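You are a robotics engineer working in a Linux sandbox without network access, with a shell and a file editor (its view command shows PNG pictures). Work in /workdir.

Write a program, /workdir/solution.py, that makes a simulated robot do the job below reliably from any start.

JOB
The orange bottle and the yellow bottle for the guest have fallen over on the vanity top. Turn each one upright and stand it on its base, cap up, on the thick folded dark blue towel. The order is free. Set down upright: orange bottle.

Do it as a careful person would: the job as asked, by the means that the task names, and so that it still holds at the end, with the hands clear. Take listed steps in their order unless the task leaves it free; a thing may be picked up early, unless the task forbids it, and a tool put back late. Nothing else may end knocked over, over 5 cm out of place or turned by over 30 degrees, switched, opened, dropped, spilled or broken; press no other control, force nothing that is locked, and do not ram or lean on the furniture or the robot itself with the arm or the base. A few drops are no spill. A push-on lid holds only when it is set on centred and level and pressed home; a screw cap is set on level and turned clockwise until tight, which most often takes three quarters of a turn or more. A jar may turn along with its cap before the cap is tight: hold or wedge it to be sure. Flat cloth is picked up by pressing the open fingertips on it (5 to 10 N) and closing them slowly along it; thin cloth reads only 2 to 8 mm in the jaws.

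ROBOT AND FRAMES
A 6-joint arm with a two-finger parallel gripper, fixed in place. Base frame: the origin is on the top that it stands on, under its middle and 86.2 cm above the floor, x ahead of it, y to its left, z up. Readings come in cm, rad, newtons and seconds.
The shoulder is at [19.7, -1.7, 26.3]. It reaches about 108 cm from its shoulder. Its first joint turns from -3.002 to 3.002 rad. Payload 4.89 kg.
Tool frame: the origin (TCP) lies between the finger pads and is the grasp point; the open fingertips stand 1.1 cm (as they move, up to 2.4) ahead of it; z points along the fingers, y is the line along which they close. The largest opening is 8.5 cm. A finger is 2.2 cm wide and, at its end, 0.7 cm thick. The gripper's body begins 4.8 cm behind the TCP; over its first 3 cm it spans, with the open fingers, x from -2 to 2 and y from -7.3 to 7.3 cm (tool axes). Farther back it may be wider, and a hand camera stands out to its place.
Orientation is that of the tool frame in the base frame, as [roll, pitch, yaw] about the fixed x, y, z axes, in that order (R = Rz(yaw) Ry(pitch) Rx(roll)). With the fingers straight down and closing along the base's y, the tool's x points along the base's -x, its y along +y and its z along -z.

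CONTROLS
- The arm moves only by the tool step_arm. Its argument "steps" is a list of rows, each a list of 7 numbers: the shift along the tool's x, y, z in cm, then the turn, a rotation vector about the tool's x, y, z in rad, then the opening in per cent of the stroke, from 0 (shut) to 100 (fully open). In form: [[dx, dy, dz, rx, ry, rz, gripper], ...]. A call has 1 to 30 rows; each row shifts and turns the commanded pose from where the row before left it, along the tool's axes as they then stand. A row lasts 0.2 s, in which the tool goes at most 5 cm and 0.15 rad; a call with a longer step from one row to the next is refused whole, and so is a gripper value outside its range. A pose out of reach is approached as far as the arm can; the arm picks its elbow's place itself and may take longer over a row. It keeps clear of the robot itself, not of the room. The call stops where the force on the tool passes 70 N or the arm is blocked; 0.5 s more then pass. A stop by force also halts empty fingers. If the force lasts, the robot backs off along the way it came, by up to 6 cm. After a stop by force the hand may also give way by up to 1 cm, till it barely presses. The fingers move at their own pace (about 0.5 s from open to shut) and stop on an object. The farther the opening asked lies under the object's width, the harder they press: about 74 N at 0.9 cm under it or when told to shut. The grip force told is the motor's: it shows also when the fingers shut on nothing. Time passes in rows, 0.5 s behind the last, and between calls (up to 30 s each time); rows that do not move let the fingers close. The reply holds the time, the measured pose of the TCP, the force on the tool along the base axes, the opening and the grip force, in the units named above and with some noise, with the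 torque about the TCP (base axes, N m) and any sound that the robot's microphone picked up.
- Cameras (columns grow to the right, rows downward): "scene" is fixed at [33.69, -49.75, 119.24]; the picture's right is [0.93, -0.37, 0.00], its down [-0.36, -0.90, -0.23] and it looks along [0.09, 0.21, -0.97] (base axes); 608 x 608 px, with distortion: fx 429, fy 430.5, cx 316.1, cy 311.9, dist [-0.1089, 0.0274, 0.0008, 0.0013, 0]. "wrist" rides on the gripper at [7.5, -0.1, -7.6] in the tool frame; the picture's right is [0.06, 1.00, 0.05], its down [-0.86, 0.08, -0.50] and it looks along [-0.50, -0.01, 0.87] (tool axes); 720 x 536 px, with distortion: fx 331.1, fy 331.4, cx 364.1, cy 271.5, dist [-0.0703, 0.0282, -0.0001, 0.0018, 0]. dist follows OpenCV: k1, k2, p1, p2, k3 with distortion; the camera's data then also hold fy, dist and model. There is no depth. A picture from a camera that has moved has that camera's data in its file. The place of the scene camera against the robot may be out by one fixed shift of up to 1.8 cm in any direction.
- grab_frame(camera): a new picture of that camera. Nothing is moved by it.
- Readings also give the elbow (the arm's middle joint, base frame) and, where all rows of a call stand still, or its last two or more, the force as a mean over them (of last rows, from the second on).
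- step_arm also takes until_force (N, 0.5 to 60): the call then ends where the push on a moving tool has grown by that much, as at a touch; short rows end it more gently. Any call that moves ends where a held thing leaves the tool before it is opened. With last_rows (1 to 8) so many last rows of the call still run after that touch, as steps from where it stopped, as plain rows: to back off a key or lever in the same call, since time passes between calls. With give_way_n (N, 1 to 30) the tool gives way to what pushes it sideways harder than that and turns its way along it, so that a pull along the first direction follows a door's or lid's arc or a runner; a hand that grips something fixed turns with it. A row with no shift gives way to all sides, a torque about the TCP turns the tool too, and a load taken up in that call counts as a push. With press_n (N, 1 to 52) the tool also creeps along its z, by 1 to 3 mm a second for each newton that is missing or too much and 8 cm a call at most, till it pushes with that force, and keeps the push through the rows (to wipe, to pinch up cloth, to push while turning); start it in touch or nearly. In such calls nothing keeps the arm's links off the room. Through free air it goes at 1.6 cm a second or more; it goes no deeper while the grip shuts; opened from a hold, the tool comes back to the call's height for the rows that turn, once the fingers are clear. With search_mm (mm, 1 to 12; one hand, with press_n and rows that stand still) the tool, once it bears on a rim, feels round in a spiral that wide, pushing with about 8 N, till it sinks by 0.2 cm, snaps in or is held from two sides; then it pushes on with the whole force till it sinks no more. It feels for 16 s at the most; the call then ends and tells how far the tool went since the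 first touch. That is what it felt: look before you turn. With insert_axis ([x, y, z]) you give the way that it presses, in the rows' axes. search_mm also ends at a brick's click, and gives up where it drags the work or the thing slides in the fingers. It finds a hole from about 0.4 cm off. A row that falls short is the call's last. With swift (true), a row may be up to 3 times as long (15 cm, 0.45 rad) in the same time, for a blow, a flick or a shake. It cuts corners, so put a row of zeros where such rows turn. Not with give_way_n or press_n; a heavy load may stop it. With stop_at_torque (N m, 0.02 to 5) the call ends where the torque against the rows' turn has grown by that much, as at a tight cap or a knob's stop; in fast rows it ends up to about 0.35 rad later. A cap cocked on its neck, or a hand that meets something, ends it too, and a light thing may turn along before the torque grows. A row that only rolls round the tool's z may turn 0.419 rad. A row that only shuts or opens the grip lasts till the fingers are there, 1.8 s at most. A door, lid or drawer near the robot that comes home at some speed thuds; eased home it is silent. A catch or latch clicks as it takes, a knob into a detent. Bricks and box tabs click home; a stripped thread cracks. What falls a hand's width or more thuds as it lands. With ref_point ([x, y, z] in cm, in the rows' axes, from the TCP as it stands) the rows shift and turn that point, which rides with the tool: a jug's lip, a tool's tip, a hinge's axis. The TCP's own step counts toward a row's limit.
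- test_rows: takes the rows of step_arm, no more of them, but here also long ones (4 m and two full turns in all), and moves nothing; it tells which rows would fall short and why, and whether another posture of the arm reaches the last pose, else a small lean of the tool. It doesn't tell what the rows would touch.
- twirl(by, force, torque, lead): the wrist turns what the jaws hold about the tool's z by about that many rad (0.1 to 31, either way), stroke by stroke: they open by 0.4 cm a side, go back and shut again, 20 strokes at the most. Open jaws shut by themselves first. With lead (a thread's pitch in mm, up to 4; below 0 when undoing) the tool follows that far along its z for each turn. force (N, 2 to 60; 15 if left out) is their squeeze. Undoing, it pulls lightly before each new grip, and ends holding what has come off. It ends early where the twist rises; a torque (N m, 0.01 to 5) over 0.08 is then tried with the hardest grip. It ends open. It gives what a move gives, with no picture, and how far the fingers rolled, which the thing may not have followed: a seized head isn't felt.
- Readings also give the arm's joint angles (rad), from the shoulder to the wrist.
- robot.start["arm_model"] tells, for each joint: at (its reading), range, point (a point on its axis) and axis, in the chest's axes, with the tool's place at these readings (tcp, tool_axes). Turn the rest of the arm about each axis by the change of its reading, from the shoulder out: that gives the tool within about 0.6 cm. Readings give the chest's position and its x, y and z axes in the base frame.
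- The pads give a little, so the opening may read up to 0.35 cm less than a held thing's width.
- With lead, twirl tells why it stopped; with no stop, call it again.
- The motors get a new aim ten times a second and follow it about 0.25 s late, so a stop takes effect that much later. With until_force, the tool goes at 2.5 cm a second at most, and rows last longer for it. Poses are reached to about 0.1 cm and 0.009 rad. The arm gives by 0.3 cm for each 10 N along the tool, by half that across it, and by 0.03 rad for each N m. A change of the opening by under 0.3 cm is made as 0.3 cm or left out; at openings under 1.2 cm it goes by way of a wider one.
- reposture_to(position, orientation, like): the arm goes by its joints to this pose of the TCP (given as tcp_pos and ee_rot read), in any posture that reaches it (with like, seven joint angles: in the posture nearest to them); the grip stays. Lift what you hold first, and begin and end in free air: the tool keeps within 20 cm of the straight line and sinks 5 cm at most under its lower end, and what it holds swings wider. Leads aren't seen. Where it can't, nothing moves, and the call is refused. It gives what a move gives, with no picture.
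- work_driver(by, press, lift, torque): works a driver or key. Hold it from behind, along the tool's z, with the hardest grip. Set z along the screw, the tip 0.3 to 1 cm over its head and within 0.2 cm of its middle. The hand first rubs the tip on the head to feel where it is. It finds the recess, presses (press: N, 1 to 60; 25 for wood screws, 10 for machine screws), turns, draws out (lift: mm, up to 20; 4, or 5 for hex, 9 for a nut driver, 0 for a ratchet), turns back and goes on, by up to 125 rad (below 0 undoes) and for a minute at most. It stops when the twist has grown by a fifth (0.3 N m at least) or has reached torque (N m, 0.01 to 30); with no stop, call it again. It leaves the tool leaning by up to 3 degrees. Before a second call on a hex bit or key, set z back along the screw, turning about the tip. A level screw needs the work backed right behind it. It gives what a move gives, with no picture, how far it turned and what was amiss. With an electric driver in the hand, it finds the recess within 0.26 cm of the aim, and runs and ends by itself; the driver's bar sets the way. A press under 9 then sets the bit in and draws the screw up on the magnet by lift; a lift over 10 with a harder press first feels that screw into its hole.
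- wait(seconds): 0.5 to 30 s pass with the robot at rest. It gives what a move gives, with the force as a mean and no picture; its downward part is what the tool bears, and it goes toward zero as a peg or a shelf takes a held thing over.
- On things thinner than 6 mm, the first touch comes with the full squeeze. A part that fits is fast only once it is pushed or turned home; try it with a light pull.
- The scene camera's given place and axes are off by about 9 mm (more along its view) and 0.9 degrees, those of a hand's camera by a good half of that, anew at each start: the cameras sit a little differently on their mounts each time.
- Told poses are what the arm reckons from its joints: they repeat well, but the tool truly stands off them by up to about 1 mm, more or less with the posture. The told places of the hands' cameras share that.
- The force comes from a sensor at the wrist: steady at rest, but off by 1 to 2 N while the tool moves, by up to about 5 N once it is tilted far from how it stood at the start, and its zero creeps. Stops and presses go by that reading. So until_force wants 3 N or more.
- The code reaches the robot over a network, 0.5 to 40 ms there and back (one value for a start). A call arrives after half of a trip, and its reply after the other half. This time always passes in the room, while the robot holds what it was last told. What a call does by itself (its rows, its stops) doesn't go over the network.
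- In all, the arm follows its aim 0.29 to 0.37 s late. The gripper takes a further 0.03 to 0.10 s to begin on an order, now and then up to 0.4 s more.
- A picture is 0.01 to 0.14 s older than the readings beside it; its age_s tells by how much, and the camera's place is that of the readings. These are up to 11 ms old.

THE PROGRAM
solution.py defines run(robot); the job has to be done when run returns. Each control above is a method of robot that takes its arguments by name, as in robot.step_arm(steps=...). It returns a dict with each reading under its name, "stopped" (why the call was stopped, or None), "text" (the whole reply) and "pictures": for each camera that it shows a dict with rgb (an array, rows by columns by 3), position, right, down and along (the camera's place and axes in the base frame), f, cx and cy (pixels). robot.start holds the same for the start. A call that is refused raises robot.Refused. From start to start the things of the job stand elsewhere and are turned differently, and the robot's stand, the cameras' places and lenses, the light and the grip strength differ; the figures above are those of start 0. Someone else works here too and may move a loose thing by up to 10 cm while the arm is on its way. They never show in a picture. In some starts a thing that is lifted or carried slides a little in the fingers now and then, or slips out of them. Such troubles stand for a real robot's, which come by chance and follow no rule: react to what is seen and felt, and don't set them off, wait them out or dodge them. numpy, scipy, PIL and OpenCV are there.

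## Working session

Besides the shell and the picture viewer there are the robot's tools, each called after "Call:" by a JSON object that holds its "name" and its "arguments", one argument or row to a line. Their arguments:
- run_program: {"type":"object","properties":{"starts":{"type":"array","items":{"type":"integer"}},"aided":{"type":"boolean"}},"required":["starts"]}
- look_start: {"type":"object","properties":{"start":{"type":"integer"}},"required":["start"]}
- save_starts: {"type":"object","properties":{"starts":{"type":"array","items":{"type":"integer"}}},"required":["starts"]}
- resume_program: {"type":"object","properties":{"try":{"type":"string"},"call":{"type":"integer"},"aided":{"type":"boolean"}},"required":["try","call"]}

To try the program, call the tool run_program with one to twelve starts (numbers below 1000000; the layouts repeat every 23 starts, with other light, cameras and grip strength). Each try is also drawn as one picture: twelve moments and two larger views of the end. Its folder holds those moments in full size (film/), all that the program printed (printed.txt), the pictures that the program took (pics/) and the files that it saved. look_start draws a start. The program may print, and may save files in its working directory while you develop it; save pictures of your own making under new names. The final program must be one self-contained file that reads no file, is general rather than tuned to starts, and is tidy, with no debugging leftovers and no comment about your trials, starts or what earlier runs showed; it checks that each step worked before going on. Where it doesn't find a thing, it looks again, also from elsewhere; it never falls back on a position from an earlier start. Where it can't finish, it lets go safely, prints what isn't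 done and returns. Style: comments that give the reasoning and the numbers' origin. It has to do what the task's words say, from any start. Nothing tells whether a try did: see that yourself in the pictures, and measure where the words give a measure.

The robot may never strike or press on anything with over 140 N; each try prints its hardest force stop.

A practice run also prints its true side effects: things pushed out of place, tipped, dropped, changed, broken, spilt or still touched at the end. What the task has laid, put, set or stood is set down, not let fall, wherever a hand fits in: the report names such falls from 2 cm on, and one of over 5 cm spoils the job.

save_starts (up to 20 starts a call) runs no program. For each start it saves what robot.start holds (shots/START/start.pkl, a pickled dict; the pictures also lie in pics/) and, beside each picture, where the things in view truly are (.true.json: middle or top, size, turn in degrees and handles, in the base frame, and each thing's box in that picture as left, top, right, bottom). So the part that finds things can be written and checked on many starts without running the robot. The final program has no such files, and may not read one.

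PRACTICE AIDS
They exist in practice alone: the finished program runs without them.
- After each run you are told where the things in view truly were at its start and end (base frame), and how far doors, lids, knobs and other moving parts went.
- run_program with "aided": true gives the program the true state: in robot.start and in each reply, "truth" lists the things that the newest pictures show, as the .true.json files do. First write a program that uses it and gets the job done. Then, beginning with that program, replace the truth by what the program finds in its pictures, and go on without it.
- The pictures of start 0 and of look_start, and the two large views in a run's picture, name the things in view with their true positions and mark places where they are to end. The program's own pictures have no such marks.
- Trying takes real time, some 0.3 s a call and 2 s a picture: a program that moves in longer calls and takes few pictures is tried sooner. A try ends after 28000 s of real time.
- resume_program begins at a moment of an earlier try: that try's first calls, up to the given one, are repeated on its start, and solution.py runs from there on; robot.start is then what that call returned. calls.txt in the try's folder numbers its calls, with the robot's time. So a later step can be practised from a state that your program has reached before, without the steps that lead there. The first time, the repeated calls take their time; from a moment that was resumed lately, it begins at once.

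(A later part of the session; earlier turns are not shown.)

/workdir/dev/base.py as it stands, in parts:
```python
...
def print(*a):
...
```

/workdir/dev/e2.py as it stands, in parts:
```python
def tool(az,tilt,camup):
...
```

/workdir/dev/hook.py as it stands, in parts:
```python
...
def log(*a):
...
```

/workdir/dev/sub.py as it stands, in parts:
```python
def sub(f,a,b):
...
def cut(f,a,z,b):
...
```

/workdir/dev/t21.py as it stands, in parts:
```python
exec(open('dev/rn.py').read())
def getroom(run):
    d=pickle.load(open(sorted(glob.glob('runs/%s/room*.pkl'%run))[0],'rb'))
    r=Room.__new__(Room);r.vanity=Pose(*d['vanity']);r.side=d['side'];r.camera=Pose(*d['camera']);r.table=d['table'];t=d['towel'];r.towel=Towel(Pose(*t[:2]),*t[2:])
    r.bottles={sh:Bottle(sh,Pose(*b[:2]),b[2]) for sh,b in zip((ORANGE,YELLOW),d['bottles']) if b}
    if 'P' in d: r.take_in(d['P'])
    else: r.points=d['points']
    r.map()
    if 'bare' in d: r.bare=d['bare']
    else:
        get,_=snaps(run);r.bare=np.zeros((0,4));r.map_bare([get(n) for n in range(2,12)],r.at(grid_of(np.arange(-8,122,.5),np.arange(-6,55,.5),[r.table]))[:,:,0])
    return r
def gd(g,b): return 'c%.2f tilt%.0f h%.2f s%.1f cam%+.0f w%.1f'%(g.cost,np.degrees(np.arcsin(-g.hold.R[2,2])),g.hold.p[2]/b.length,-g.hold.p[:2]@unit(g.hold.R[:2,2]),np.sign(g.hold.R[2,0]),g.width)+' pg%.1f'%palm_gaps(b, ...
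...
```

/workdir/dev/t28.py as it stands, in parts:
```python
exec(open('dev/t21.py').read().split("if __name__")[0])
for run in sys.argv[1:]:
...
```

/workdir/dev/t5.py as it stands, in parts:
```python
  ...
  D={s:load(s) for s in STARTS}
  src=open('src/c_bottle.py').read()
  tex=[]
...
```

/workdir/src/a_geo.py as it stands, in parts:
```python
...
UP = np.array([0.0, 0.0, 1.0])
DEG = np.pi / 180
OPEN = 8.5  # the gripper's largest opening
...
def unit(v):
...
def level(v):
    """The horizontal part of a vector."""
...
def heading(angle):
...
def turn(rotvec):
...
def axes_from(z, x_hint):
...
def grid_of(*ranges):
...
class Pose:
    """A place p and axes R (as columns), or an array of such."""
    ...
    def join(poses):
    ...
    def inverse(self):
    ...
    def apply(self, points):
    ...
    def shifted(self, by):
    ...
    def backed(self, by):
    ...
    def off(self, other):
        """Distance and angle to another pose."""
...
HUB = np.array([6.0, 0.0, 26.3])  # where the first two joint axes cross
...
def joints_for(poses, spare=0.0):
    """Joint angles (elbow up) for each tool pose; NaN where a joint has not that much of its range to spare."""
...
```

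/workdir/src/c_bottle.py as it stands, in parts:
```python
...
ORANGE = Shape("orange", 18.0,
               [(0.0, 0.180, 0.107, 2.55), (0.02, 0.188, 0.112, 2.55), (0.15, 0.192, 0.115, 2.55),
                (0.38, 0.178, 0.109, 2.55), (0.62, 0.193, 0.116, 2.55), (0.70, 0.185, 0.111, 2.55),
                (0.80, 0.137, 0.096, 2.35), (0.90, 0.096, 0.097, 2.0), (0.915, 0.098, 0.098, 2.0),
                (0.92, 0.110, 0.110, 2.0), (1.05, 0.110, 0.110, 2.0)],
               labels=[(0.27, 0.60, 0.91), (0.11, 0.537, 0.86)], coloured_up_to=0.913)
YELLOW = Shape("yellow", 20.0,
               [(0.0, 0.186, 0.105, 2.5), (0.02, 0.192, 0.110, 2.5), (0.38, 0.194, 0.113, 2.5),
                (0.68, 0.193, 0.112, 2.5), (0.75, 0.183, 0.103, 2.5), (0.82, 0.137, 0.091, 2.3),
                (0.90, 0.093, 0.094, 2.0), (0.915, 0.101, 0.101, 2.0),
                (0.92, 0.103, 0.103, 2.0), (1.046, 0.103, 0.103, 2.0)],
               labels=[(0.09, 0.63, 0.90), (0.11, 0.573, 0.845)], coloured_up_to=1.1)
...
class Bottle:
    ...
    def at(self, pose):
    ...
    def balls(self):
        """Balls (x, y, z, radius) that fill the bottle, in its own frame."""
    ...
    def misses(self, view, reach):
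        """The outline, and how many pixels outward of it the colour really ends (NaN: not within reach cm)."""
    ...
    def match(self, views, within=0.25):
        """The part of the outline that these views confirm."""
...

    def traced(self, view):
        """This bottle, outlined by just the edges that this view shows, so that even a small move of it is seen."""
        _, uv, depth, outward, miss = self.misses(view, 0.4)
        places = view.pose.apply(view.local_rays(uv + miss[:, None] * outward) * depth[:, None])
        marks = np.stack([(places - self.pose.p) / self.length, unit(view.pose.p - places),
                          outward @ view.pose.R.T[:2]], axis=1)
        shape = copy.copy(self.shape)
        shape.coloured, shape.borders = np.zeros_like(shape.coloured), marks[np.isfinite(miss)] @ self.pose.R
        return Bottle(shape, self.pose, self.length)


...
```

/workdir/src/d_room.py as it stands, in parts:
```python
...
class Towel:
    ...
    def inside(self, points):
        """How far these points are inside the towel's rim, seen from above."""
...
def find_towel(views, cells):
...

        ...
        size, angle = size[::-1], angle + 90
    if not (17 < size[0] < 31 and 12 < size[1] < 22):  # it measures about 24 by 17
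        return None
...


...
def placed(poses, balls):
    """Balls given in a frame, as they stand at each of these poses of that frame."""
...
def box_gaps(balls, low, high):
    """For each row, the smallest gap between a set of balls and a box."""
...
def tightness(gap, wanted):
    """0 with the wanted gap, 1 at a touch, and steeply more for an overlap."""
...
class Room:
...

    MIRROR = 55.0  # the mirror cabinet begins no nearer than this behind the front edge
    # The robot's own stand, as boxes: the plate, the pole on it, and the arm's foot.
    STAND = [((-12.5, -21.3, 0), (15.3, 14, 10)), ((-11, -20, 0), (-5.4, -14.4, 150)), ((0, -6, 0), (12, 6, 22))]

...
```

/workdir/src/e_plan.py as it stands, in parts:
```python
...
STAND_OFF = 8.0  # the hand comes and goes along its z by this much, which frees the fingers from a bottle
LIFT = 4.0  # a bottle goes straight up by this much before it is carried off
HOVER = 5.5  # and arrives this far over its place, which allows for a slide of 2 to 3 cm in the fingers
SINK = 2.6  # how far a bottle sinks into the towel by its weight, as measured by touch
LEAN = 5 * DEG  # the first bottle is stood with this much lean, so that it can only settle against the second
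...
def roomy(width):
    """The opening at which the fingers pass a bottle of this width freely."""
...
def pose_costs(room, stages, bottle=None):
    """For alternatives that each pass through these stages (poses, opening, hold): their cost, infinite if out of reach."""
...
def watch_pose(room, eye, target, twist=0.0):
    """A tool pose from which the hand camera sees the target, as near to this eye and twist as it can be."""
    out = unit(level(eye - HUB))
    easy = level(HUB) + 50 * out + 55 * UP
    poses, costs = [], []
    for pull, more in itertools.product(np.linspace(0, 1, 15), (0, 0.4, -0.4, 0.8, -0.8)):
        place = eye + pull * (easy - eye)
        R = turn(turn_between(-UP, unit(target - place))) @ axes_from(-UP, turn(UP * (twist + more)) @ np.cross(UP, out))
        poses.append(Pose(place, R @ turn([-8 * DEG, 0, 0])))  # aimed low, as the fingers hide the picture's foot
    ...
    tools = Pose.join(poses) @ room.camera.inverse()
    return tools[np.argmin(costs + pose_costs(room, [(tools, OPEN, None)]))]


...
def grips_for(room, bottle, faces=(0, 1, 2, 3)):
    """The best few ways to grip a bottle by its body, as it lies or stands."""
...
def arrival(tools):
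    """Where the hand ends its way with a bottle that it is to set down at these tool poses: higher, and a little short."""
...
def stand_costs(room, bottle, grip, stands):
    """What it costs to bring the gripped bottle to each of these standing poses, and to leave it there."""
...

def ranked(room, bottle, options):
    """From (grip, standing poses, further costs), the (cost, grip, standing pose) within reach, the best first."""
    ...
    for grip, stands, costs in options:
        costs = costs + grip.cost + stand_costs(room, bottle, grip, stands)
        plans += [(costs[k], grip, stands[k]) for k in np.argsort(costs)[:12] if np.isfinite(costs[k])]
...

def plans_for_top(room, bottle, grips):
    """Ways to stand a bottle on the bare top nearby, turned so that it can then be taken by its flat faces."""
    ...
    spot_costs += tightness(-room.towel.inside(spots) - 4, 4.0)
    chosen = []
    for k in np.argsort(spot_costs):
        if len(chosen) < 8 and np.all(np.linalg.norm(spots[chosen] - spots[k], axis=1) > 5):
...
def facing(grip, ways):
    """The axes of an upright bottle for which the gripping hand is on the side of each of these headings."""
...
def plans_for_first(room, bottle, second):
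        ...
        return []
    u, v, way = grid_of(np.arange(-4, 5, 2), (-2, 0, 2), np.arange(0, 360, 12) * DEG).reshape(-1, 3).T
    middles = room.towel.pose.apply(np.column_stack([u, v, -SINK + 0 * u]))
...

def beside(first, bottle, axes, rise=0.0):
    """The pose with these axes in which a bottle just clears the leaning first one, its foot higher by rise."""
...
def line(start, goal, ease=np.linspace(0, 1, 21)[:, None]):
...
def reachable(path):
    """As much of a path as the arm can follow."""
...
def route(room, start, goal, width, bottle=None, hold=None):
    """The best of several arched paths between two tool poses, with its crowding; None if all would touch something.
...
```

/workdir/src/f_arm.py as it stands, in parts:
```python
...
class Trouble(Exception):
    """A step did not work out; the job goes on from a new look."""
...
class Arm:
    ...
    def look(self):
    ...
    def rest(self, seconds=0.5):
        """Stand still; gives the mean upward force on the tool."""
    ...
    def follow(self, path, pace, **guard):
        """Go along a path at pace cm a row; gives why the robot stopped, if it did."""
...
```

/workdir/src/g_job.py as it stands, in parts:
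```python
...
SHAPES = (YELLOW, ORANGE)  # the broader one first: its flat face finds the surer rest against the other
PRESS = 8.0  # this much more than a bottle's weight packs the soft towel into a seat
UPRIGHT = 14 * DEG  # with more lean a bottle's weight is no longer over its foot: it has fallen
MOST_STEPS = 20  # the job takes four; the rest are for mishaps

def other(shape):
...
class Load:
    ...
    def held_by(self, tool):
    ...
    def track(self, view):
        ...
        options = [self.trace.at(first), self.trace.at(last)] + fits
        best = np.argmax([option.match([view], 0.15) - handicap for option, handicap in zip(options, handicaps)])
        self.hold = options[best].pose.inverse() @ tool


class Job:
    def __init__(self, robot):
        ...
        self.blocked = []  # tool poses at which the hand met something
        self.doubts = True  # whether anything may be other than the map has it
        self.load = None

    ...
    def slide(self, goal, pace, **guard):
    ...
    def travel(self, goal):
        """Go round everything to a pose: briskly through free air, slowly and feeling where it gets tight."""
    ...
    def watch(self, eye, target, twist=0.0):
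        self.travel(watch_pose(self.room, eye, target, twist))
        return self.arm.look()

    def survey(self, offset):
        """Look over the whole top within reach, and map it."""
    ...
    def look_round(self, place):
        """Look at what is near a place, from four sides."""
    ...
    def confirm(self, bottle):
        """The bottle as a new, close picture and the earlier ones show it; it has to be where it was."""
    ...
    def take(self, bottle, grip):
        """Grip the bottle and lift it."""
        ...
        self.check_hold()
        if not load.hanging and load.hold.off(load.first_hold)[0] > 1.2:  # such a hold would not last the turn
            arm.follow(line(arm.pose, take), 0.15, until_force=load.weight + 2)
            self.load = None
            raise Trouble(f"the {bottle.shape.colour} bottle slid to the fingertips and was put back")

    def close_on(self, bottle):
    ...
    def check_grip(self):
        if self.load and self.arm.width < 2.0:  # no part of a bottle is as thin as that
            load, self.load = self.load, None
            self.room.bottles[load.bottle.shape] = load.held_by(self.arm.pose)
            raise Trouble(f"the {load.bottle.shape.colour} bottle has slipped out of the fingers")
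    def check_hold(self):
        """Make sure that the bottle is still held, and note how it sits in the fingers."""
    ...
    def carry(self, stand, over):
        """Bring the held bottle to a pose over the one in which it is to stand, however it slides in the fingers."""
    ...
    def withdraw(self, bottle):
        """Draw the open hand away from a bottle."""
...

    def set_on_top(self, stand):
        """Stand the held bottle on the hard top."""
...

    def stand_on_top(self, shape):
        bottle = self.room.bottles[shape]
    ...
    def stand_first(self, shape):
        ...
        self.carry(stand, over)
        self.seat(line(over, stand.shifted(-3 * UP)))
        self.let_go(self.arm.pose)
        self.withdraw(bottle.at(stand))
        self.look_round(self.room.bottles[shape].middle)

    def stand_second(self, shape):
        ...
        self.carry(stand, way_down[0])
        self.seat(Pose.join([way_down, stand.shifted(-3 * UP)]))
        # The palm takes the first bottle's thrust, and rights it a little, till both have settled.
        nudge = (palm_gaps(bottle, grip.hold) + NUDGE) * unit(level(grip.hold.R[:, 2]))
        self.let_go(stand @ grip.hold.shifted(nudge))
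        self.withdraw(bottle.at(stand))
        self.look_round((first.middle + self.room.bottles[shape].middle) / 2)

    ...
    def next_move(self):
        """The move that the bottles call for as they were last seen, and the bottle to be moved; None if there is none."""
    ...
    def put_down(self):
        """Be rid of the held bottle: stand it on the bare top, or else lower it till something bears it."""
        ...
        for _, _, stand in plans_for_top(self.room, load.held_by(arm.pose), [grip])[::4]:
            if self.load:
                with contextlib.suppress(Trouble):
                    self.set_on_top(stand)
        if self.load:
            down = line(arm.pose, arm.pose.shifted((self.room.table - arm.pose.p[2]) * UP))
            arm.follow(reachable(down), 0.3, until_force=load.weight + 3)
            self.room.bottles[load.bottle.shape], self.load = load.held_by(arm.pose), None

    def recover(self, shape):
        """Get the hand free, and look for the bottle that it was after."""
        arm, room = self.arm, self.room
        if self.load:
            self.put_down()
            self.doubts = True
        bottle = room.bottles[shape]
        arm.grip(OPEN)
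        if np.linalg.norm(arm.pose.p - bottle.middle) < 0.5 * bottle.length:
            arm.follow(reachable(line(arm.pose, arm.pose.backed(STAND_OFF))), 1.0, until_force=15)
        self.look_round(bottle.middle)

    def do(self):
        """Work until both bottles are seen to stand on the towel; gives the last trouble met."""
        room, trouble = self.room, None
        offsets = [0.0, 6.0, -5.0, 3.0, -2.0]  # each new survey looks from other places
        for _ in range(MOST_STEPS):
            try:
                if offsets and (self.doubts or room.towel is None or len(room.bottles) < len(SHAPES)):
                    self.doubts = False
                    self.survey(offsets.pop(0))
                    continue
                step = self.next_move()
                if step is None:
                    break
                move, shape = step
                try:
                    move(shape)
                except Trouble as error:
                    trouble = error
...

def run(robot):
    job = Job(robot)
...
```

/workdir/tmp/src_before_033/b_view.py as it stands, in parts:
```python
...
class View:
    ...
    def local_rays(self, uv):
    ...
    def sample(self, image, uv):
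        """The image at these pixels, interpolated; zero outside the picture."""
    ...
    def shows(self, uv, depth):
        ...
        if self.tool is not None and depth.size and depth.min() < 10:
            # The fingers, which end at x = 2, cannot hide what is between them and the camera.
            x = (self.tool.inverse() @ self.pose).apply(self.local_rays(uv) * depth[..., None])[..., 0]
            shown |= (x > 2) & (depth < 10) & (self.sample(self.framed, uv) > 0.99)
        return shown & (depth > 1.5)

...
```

View /workdir/tmp/a.png

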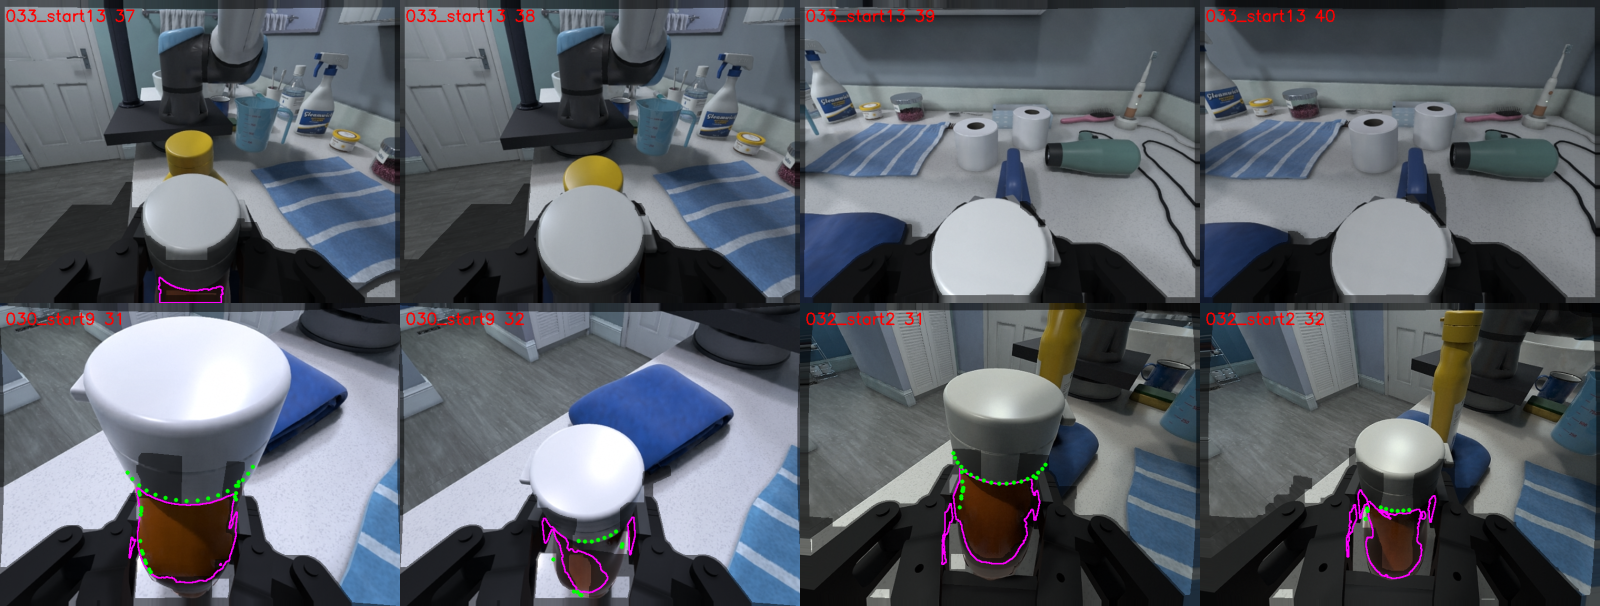

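```bash
cd /workdir
grep -h -B2 -A2 'left the tool' runs/033_start7/log.txt runs/033_start0/log.txt | grep -v '!!\|snap\|DONE' | sed -E 's/ +/ /g; s/q \[[^]]*\]//; s/stopped in row/row/; s/: the held.*//' | cut -c1-150; grep -B3 -m1 'not stopped' runs/033_start12/log.txt | sed -E 's/ +/ /g' | cut -c1-170;  grep -B1 'go Trouble' runs/033_start12/log.txt | sed -E 's/ +/ /g' | cut -c1-170 | tail -2
```

```text
 582.8 check_hold in_hand tilt10.1 h0.863 s-0.90 cam+1 y(36,-24,10) lean 0.7 L 18.5 | err(-0.3,0.0,0.3) ax(-0.5,-0.2) yaw4 true(0.0,0.6) L 18.5
 584.7 #404 step_arm 15 [37.73, -18.14, 25.61] F [2.0, 2.1, -7.1] w 0.93 44.40  s0 j15 row 6
 587.3 #405 step_arm 3 [37.72, -18.14, 25.53] F [1.8, 1.69, -2.39] w 8.51 0.10  s0 j90 
--
 249.2 #172 step_arm 9 {'until_force': 15} [16.93, -22.7, 26.58] F [2.4, 0.2, -4.4] w 4.21 73.20  s0 j5 
 252.3 #173 step_arm 14 [35.89, -45.09, 21.21] F [2.4, 0.2, -2.0] w 0.00 53.90  s0 j87 row 13
 254.1 #174 step_arm 3 [35.89, -45.09, 21.2] F [2.33, 0.23, -1.65] w 8.53 0.10  s0 j90 
--
 516.0 check_hold in_hand tilt0.7 h0.681 s-0.90 cam+1 y(37,-47,17) lean 0.3 L 18.9 | err(0.3,-0.0,0.2) ax(-1.6,0.1) yaw0 true(1.7,0.2) L 19.1
 518.9 #351 step_arm 6 {'until_force': 15} [37.83, -41.26, 18.31] F [2.7, 0.1, -0.8] w 1.59 3.70  s0 j17 row 6
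 520.7 #352 step_arm 3 [37.84, -41.25, 18.29] F [2.47, 0.32, -2.16] w 8.53 0.10  s0 j90 
--
 592.6 close_on 51 tilt-0.6 h0.423 s0.47 cam+1 y(45,-37,2) lean 90.4 L 19.1 | err(0.0,0.1,0.1) ax(-0.2,1.4) yaw-3 true89 L 19.1
 595.0 #404 step_arm 7 [44.05, -38.47, 6.51] F [0.3, -0.7, 1.8] w 1.24 4.00  s0 j90 row 7
 596.8 #405 step_arm 3 [44.04, -38.46, 6.55] F [0.28, -0.15, 0.38] w 8.53 0.10  s0 j90 
--
 867.8 check_hold in_hand tilt9.8 h0.421 s0.38 cam+1 y(49,-41,6) lean 90.0 L 18.9 | err(0.0,0.0,0.2) ax(-0.1,-0.5) yaw2 true89 L 19.1
 871.6 #574 step_arm 8 {'until_force': 15} [50.57, -41.09, 13.72] F [0.3, 0.3, 0.0] w 1.81 1.20  s0 j90 row 8
 873.4 #575 step_arm 3 [50.57, -41.1, 13.71] F [0.52, -0.17, 0.66] w 8.53 0.10  s0 j90 
--
 909.9 check_hold in_hand tilt20.2 h0.419 s0.42 cam+1 y(49,-42,6) lean 90.5 L 18.8 | err(-0.1,0.1,0.2) ax(0.5,-0.5) yaw2 true90 L 19.1
 914.0 #600 step_arm 8 {'until_force': 15} [50.68, -41.6, 14.3] F [0.6, -0.1, -1.2] w 7.37 73.30  s0 j89 
 919.6 #601 step_arm 30 [43.65, -45.15, 38.48] F [1.4, 0.8, -1.1] w 0.00 55.80  s0 j89 row 25
 921.4 #602 step_arm 3 [43.63, -45.16, 38.49] F [1.76, 0.55, -1.59] w 8.48 0.00  s0 j89 
 158.3 #129 step_arm 3 [18.61, -29.11, 19.73] F [-1.05, 2.2, 0.34] w 8.52 0.10 q [-1.84 0.28 2.06 1.29 1.3 -2.88] s0 j5 
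 162.2 #130 step_arm 16 [9.59, -40.64, 43.26] F [-1.0, 1.5, -0.3] w 8.52 0.10 q [-1.87 0.24 1.36 0.75 1.48 -1.29] s0 j5 
 164.6 #131 step_arm 14 {'until_force': 15} [6.61, -42.71, 44.51] F [-0.6, 1.7, -0.3] w 8.52 0.10 q [-1.91 0.29 1.25 0.71 1.52 -1.18] s0 j5 
 164.6 !! look_round Trouble('the hand ended 6.8 cm short of its goal (not stopped)')
```

```bash
cd /workdir && python - <<'E'
exec(open('/workdir/dev/sub.py').read())
sub('src/b_view.py','''            # The fingers, which end at x = 2, cannot hide what is between them and the camera.
            x = (self.tool.inverse() @ self.pose).apply(self.local_rays(uv) * depth[..., None])[..., 0]
            shown |= (x > 2) & (depth < 10) & (self.sample(self.framed, uv) > 0.99)
''','''            # The fingers hide neither what is on the camera's side of them nor the middle of their gap.
            x, y, z = np.moveaxis((self.tool.inverse() @ self.pose).apply(self.local_rays(uv) * depth[..., None]), -1, 0)
            shown |= ((x > 2) | ((np.abs(y) < 1.2) & (z > -4))) & (depth < 10) & (self.sample(self.framed, uv) > 0.99)
''')
sub('src/c_bottle.py','def traced(self, view):','def traced(self, view, reach=0.4):')
sub('src/c_bottle.py','self.misses(view, 0.4)','self.misses(view, reach)')
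sub('src/d_room.py','''(17 < size[0] < 31 and 12 < size[1] < 22):  # it measures about 24 by 17''','''(14 < size[0] < 31 and 12 < size[1] < 22):  # it measures about 24 by 17, less what the robot's plate hides''')
sub('src/d_room.py','''    # The robot's own stand, as boxes: the plate, the pole on it, and the arm's foot.
    STAND = [((-12.5, -21.3, 0), (15.3, 14, 10)), ((-11, -20, 0), (-5.4, -14.4, 150)), ((0, -6, 0), (12, 6, 22))]''',
'''    # The robot's own stand, as boxes: the plate, the pole on it with the berth that the arm gives it, the arm's foot.
    STAND = [((-12.5, -21.3, 0), (15.3, 14, 10)), ((-12, -21, 0), (-4, -13.4, 150)), ((0, -6, 0), (12, 6, 22))]''')
sub('src/e_plan.py','HOVER = 5.5  # and arrives this far over its place, which allows for a slide of 2 to 3 cm in the fingers','HOVER = 6.5  # and arrives this far over its place, which allows for a slide of 4 cm in the fingers')
sub('src/e_plan.py','''    out = unit(level(eye - HUB))
    easy = level(HUB) + 50 * out + 55 * UP
    poses, costs = [], []
    for pull, more in itertools.product(np.linspace(0, 1, 15), (0, 0.4, -0.4, 0.8, -0.8)):
        place = eye + pull * (easy - eye)
''','''    easy = room.at([50, 18, 55])
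    poses, costs = [], []
    for pull, more in itertools.product(np.linspace(0, 1, 15), (0, 0.4, -0.4, 0.8, -0.8)):
        place = eye + pull * (easy - eye)
        out = unit(level(place - HUB))
''')
sub('src/e_plan.py','''costs + pose_costs(room, [(tools, OPEN, None)]))]''','''costs + 3 * pose_costs(room, [(tools, OPEN, None)]))]''')
sub('src/e_plan.py','''def ranked(''','''def plate_costs(room, bottle, stands):
    """A cost for standing a bottle close to the robot's plate, which may reach out over the towel."""
    return 3 * tightness(box_gaps(placed(stands, bottle.balls()), *room.STAND[0]) - 0.5, 1.5)


def ranked(''')
sub('src/e_plan.py','''costs = costs + grip.cost + stand_costs(room, bottle, grip, stands)''','''costs = costs + grip.cost + stand_costs(room, bottle, grip, stands) + plate_costs(room, bottle, stands)''')
sub('src/e_plan.py','''    chosen = []
''','''    for other in room.bottles.values():
        spot_costs += (other.shape is not bottle.shape) * tightness(np.linalg.norm(level(spots - other.middle), axis=1) - 10, 6.0)
    chosen = []
''')
cut('src/e_plan.py','''    u, v, way = grid_of(np.arange(-4''','''def beside(''','''    u, v, way = grid_of(np.arange(-6, 7, 1.5), np.arange(-4.5, 5, 1.5), np.arange(0, 360, 12) * DEG).reshape(-1, 3).T
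    middles = room.towel.pose.apply(np.column_stack([u, v, -SINK + 0 * u]))
    apart = (0.12 * bottle.length + 0.2 * second.length + 1) * heading(way)  # half a thickness, half a width, the lean
    feet, second_feet = middles - apart / 2, middles + apart / 2
    leaning = turn(LEAN * np.cross(UP, heading(way)))
    costs = 3 * tightness(room.towel.inside(feet) - 3, 5.0) + 3 * tightness(room.towel.inside(second_feet) - 3, 5.0)
    costs += plate_costs(room, second, Pose(second_feet, turn(np.outer(way, UP))))
    crosswise = Pose(feet, leaning @ turn(np.outer(way + 90 * DEG, UP)))
    best = np.argsort(costs + plate_costs(room, bottle, crosswise))[:500]
    way, feet, second_feet, leaning, costs = (a[best] for a in (way, feet, second_feet, leaning, costs))
    then = copy.copy(room)
    then.bottles = {}
    costs += np.min([grip.cost + stand_costs(then, second, grip, Pose(second_feet, facing(grip, way)))
                     for grip in second_grips], axis=0)
    return ranked(room, bottle, [(grip, Pose(feet, leaning @ facing(grip, way + hand)), costs)
                                 for grip in grips for hand in (90 * DEG, -90 * DEG)])


''')
# ---- job
sub('src/g_job.py','''        best = np.argmax([option.match([view], 0.15) - handicap for option, handicap in zip(options, handicaps)])
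        self.hold = options[best].pose.inverse() @ tool
''','''        scores = [option.match([view], 0.15) - handicap for option, handicap in zip(options, handicaps)]
        pose = options[np.argmax(scores)].pose
        if self.hanging and max(scores) < 0.15:  # it has slid so far that its cap hides the edges
            pose = first.shifted(-4.5 * first.R[:, 2])
        self.hold = pose.inverse() @ tool
''')
sub('src/g_job.py','''        self.travel(watch_pose(self.room, eye, target, twist))
''','''        with contextlib.suppress(Trouble):  # a picture from as far as the hand got will do
            self.travel(watch_pose(self.room, eye, target, twist))
''')
sub('src/g_job.py','''        if not load.hanging and load.hold.off(load.first_hold)[0] > 1.2:  # such a hold would not last the turn
            arm.follow(line(arm.pose, take), 0.15, until_force=load.weight + 2)
            self.load = None
            raise Trouble(f"the {bottle.shape.colour} bottle slid to the fingertips and was put back")
''','''        # A hold that has given so much would not last. But only the flat top is safe to put a bottle back on.
        perched = load.hanging and seen.pose.p[2] > self.room.table + 1.5
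        if load.hold.off(load.first_hold)[0] > (2.0 if load.hanging else 1.2) and not perched:
            self.lower(take.shifted(-UP), arm.rest())
            self.open_up()
            raise Trouble(f"the {bottle.shape.colour} bottle slid in the fingers and was put back")
''')
cut('src/g_job.py','''        if self.load and self.arm.width < 2.0:''','''            load, self.load = self.load, None
''','''        if self.load and self.arm.width < 0.8 * self.load.width:
            self.arm.rest()  # for the jaws to shut, if they are empty
        if self.load and self.arm.width < 0.4:
''')
cut('src/g_job.py','''    def set_on_top(''','''    def stand_on_top(''','''    def lower(self, goal, free, pace=0.12):
        """Go toward this pose until something bears the bottle, and tell whether it does; free is the force before."""
        arm, weight = self.arm, self.load.weight
        for _ in range(3):  # the force wavers in motion, so a stop is checked at rest
            stopped = arm.follow(reachable(line(arm.pose, goal)), pace, until_force=weight + 3)
            borne = arm.rest() - free > 0.5 * weight + 1
            self.check_grip()
            if borne or not stopped:
                break
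        return borne

    def open_up(self):
        """Let go of a bottle on something hard: a little at first, for it to settle between the fingers."""
        self.load = None
        for opening in (self.arm.width + 0.5, self.arm.width + 1.5, OPEN):
            self.arm.grip(opening)

    def set_on_top(self, stand):
        """Stand the held bottle on the hard top."""
        arm, load = self.arm, self.load
        self.carry(stand, stand.shifted(HOVER * UP))
        free = arm.rest()
        if not (self.lower(stand.shifted(1.5 * UP) @ load.hold, free, 0.5)
                or self.lower(stand.shifted(-5 * UP) @ load.hold, free)):
            raise Trouble("the bottle did not come down on the top")
        foot = load.held_by(arm.pose).pose
        self.open_up()
        bottle = load.bottle.at(Pose([*foot.p[:2], stand.p[2]], axes_from(UP, foot.R[:, 0])))
        self.withdraw(bottle)
        self.confirm(bottle)

    def seat(self, way_down):
        """Press the bottle into the towel along these poses, then ease off until the towel bears just its weight."""
        arm, load, room = self.arm, self.load, self.room
        free = arm.rest()
        way_down = Pose.join([way_down, way_down[-1].shifted(-5 * UP)])
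        arm.follow(Pose.join([arm.pose, way_down @ load.hold]), 0.4, until_force=load.weight + PRESS)
        push = arm.rest() - free
        self.check_hold()
        if push < 1.5 or load.held_by(arm.pose).pose.p[2] > room.towel.pose.p[2] + 1:
            self.blocked.append(arm.pose)
            raise Trouble("the bottle did not come down on the towel")
        for _ in range(8):
            if abs(push - load.weight) < 0.4:
                break
            # The push doubles with each 0.35 cm or so.
            ease = np.clip(0.5 * np.log(max(push, 0.5) / load.weight), -0.3, 0.7)
            self.slide(arm.pose.shifted(ease * UP), 0.2)
            push = arm.rest() - free

    def let_go(self, bottle, steadying, palm_step):
        """Ease fingers and palm off a seated bottle by small steps, from the pose in which they steady it.

        On the soft towel a bottle topples if it is let go at once, but it stays once it has come to rest.
        If it follows the hand instead, it is set right again.
        """
        arm, width = self.arm, max(self.arm.width, self.load.width)
        self.load = None
        away = -unit(level(steadying.R[:, 2]))
        for _ in range(4):
            arm.grip(width + 0.4)
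            arm.follow(line(arm.pose, steadying), 0.2, until_force=6)
            for k, wider in enumerate((0.75, 1.1), 1):
                arm.follow(line(arm.pose, steadying.shifted(k * palm_step * away)), 0.03)
                arm.rest(1.5)
                arm.grip(width + wider)
            arm.rest(1.5)
            trace, before = bottle.traced(arm.look(), 0.8), arm.pose
            arm.grip(width + 2.1)
            arm.follow(line(before, before.shifted(0.8 * away)), 0.05)
            arm.rest(1.5)
            view = arm.look()
            # At the hand's height it has stayed, or has followed either finger, the palm, or both.
            moves = [back * away + aside * before.R[:, 1] for back in (0, 0.8) for aside in (0, 0.5, -0.5)]
            stayed, *followed = [trace.at(trace.pose.shifted(move)).match([view], 0.15) for move in moves]
            if stayed > max(followed) - 0.1:
                break
        arm.grip(roomy(width))
        self.withdraw(bottle)

''')
sub('src/g_job.py','''        self.seat(line(over, stand.shifted(-3 * UP)))
        self.let_go(self.arm.pose)
        self.withdraw(bottle.at(stand))
''','''        self.seat(line(over, stand))
        self.let_go(self.load.held_by(self.arm.pose), self.arm.pose, 0.0)
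''')
sub('src/g_job.py','''        self.seat(Pose.join([way_down, stand.shifted(-3 * UP)]))
''','''        self.seat(way_down)
''')
sub('src/g_job.py','''        self.let_go(stand @ grip.hold.shifted(nudge))
        self.withdraw(bottle.at(stand))
''','''        self.let_go(bottle.at(stand), stand @ grip.hold.shifted(nudge), 0.15)
''')
cut('src/g_job.py','''        if self.load:
            down = line(''','''def run(robot)''','''        if self.load:
            self.lower(arm.pose.shifted((self.room.table - arm.pose.p[2]) * UP), arm.rest(), 0.4)
            self.room.bottles[load.bottle.shape] = load.held_by(arm.pose)
            self.open_up()

    def recover(self, shape):
        """Get the hand free, and look for the bottle that it was after."""
        arm, room = self.arm, self.room
        if self.load:
            with contextlib.suppress(Trouble):
                self.put_down()
        bottle = room.bottles[shape]
        arm.grip(OPEN)
        if np.linalg.norm(arm.pose.p - bottle.middle) < 0.6 * bottle.length:
            arm.follow(reachable(line(arm.pose, arm.pose.backed(STAND_OFF))), 1.0, until_force=15)
        self.look_round(bottle.middle)

    def do(self):
        """Work until both bottles are seen to stand on the towel; gives the last trouble met."""
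        room, trouble = self.room, None
        for _ in range(MOST_MOVES):
            for offset in (0.0, 6.0, -5.0):  # each further survey looks from other places
                if room.towel is None or len(room.bottles) < len(SHAPES):
                    self.survey(offset)
            step = self.next_move()
            if step is None:
                break
            move, shape = step
            try:
                move(shape)
            except Trouble as error:
                trouble = error
                self.recover(shape)
        return trouble


''')
sub('src/g_job.py','MOST_STEPS = 20  # the job takes four; the rest are for mishaps','MOST_MOVES = 16  # the job takes three; the rest are for mishaps')
sub('src/g_job.py','''        self.doubts = True  # whether anything may be other than the map has it
''','')
sub('dev/t21.py',"def getroom(run):\n    d=pickle.load(open(sorted(glob.glob('runs/%s/room*.pkl'%run))[0],'rb'))","def getroom(run,k=0):\n    d=pickle.load(open(sorted(glob.glob('runs/%s/room*.pkl'%run))[k],'rb'))\n    if d['towel'] is None: return getroom(run,k+1)")
E
./build.sh dev; python dev/t33.py; python dev/t21.py 033_start0 033_start7 033_start12
```

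```text
29_1   13 o lie 9. + true  -1  0.0  2.8  | -6.7 -0.7 -0.6 found 42/46
30_3   24 o UP  29 + true   0  0.4 -0.2  |  0.7  1.2  0.2 found 20/24
30_3   33 y UP  39 - true   2  0.4 -0.0  | -1.7 -0.3  0.3 found 50/53
30_8   23 o lie 39 - true  -8 -0.7  1.0  |  3.3  0.3 -0.3 found 59/61
30_9   31 o UP  25 + true   0  3.8 -0.0  | -0.9  0.7 -0.0 found 31/42
32_10  31 o UP  -0 + true  -0  0.1  0.0  |  0.3 -0.1 -0.0 found 26/50
32_12  19 o lie 9. + true -21 -0.1 -0.5  |  1.9 -0.0  0.3 found 75/101
32_12  46 o lie 29 + true   1 -0.0  0.1  |  1.0 -0.1  0.0 found 49/98
32_12  70 y lie 50 - true  -1 -0.0 -0.1  |  0.7  0.1  0.1 found 23/68
32_13  46 y UP  24 - true   1  2.0 -0.0  | -0.6 -2.0  0.0 found 23/29
32_2   31 o UP  14 + true  -2  2.6  0.1  |  1.9 -0.9 -0.4 found 15/29
32_2   38 o UP  10 + true   2 -0.3 -0.6  | -2.3  0.8  0.3 found 20/36
32_4   37 o UP  9. + true   1 -0.1  0.0  | -0.7  0.1 -0.0 found 16/34
33_0   13 o lie 9. + true  -2 -0.2  0.2  |  3.3  0.1  0.3 found 66/79
33_0   19 y UP  24 + true   3  0.3 -0.0  | -3.1 -0.1 -0.3 found 56/65
33_0   60 y lie 10 + true  -1 -0.0 -0.1  | 12.1  0.2  1.0 found 62/82
33_0   66 y UP  0. + true  -4  5.9 -0.1  |  4.2  0.1  0.3 found 62/71
33_0   88 y UP  0. + true   2  0.2 -0.3  | -1.5 -0.1 -0.2 found 57/80
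33_0   120 y UP  4. + true   3  0.4 -0.7  | -3.3 -0.1 -0.8 found 20/80
33_0   132 y UP  -0 + true   3  0.4 -0.8  | -3.2 -0.4  0.8 found 12/83
33_11  37 y lie 29 - true  19  0.1 -0.4  | -3.2  0.1  0.0 found 25/62
33_12  13 o lie 30 + true   0 -0.0 -0.1  | -0.3  0.0  0.1 found 54/93
33_13  13 o lie 10 + true   0 -0.1  3.6  | -2.0  0.0 -0.2 found 50/59
33_13  20 o lie 10 + true   3  0.1  0.2  | -3.3 -0.1 -0.2 found 49/59
33_13  26 y UP  19 - true   4  1.0 -0.6  | -3.5 -0.6  0.1 found 23/28
33_13  35 o UP  9. + true  -7  6.4 -1.8  |  6.7 -1.9  1.8 found 21/33
33_7   29 y UP  39 - true   2  0.6 -0.4  | -2.4 -0.6  0.5 found 47/51
33_7   73 y UP  14 + true   2  0.6 -0.3  | -1.9  0.1 -0.1 found 58/65
033_start0 419
   top 0.11 c0.05 tilt10 h0.42 s0.0 cam+1 w3.7 pg1.3 uv [-25.4  -8.3] route 0.12 tight 0
   1st 2.93 c1.07 tilt30 h0.67 s-0.4 cam-1 w4.3 pg0.6 uv [-0.9 -2.6] route 0.00 tight 0
   2nd 0.74 c0.06 tilt10 h0.67 s-0.8 cam+1 w3.8 pg0.9 uv [-4.8  2.3] route 0.06 tight 0
033_start7 438
   top 0.51 c0.31 tilt20 h0.42 s0.8 cam+1 w5.9 pg3.1 uv [  6.  -18.5] route 0.02 tight 0
   1st 3.97 c1.05 tilt30 h0.67 s-0.8 cam-1 w4.1 pg0.4 uv [-1.7  1.5] route 0.21 tight 0
   2nd 0.89 c0.16 tilt10 h0.67 s-0.8 cam+1 w3.7 pg0.9 uv [-4.1 -4.1] route 0.05 tight 0
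033_start12 439
   top 0.26 c0.18 tilt30 h0.42 s0.4 cam+1 w6.3 pg1.8 uv [-24.  -8.] route 0.00 tight 0
   1st 1.00 c0.80 tilt20 h0.67 s-0.4 cam-1 w4.4 pg0.5 uv [ 3.4 -0.6] route 0.00 tight 0
   2nd 0.64 c0.06 tilt10 h0.67 s-0.8 cam+1 w4.0 pg0.7 uv [-3.   0.5] route 0.06 tight 0
```

```bash
cd /workdir && cat > dev/t34.py <<'E'
import sys;A=sys.argv[1:];sys.argv=sys.argv[:1]
exec(open('dev/t21.py').read())
r=getroom(A[0],int(A[1]));b=r.bottles[YELLOW if A[2]=='y' else ORANGE]
print(b.middle,b.axis,b.length,'up in bottle',b.pose.R.T@UP)
G=grips_for(r,b)
for g in G[:5]: print(gd(g,b),joints_for(g.take)[0])
P=plans_for_top(r,b,G);print(len(P))
for c,g,st in P[:40:8]:
    R=route(r,g.take.shifted(LIFT*UP),arrival(st@g.hold),g.width,b,g.hold);print('%.2f'%c,gd(g,b),st.p,R and R[1].max())
E
python dev/t34.py 033_start13 -1 y; grep -m3 ' test ' runs/033_start13/log.txt | tail -1; grep ' test ' runs/033_start13/log.txt | tail -2 | cut -c1-250
```

```text
[31.03 -6.88  3.05] [-0.92 -0.35 -0.14] 20.263252736334756 up in bottle [-0.01 -0.99 -0.14]
c12.18 tilt35 h0.42 s0.4 cam-1 w7.9 pg1.2 [-1.39  0.36  2.79  2.55  1.08  0.61]
12
13.09 c12.18 tilt35 h0.42 s0.4 cam-1 w7.9 pg1.2 [68.29 -5.29 -1.03] 0.6591798858669146
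13.45 c12.18 tilt35 h0.42 s0.4 cam-1 w7.9 pg1.2 [46.24 11.77 -1.03] 0.6591798858669168
 129.1     test row 18, 19, 20, 21, 22, 23, 24, 25, 26, 27, 28 (row 18: the arm would meet the robot's body; short by 1.0 cm and 0.035 rad; another posture of the arm reaches the last pose) | would fall short: row 18, 19, 20, 21, 22, 23, 24, 25, 26, 27
 582.4     test row 9, 10 (row 9: the arm would meet the robot's body; short by 1.4 cm and 0.0 rad; another posture of the arm reaches the last pose) | would fall short: row 9, 10 (row 9: the arm would meet the r
 582.4     test row 9, 10 (row 9: the arm would meet the robot's body; short by 1.4 cm and 0.0 rad; another posture of the arm reaches the last pose) | would fall short: row 9, 10 (row 9: the arm would meet the r
```

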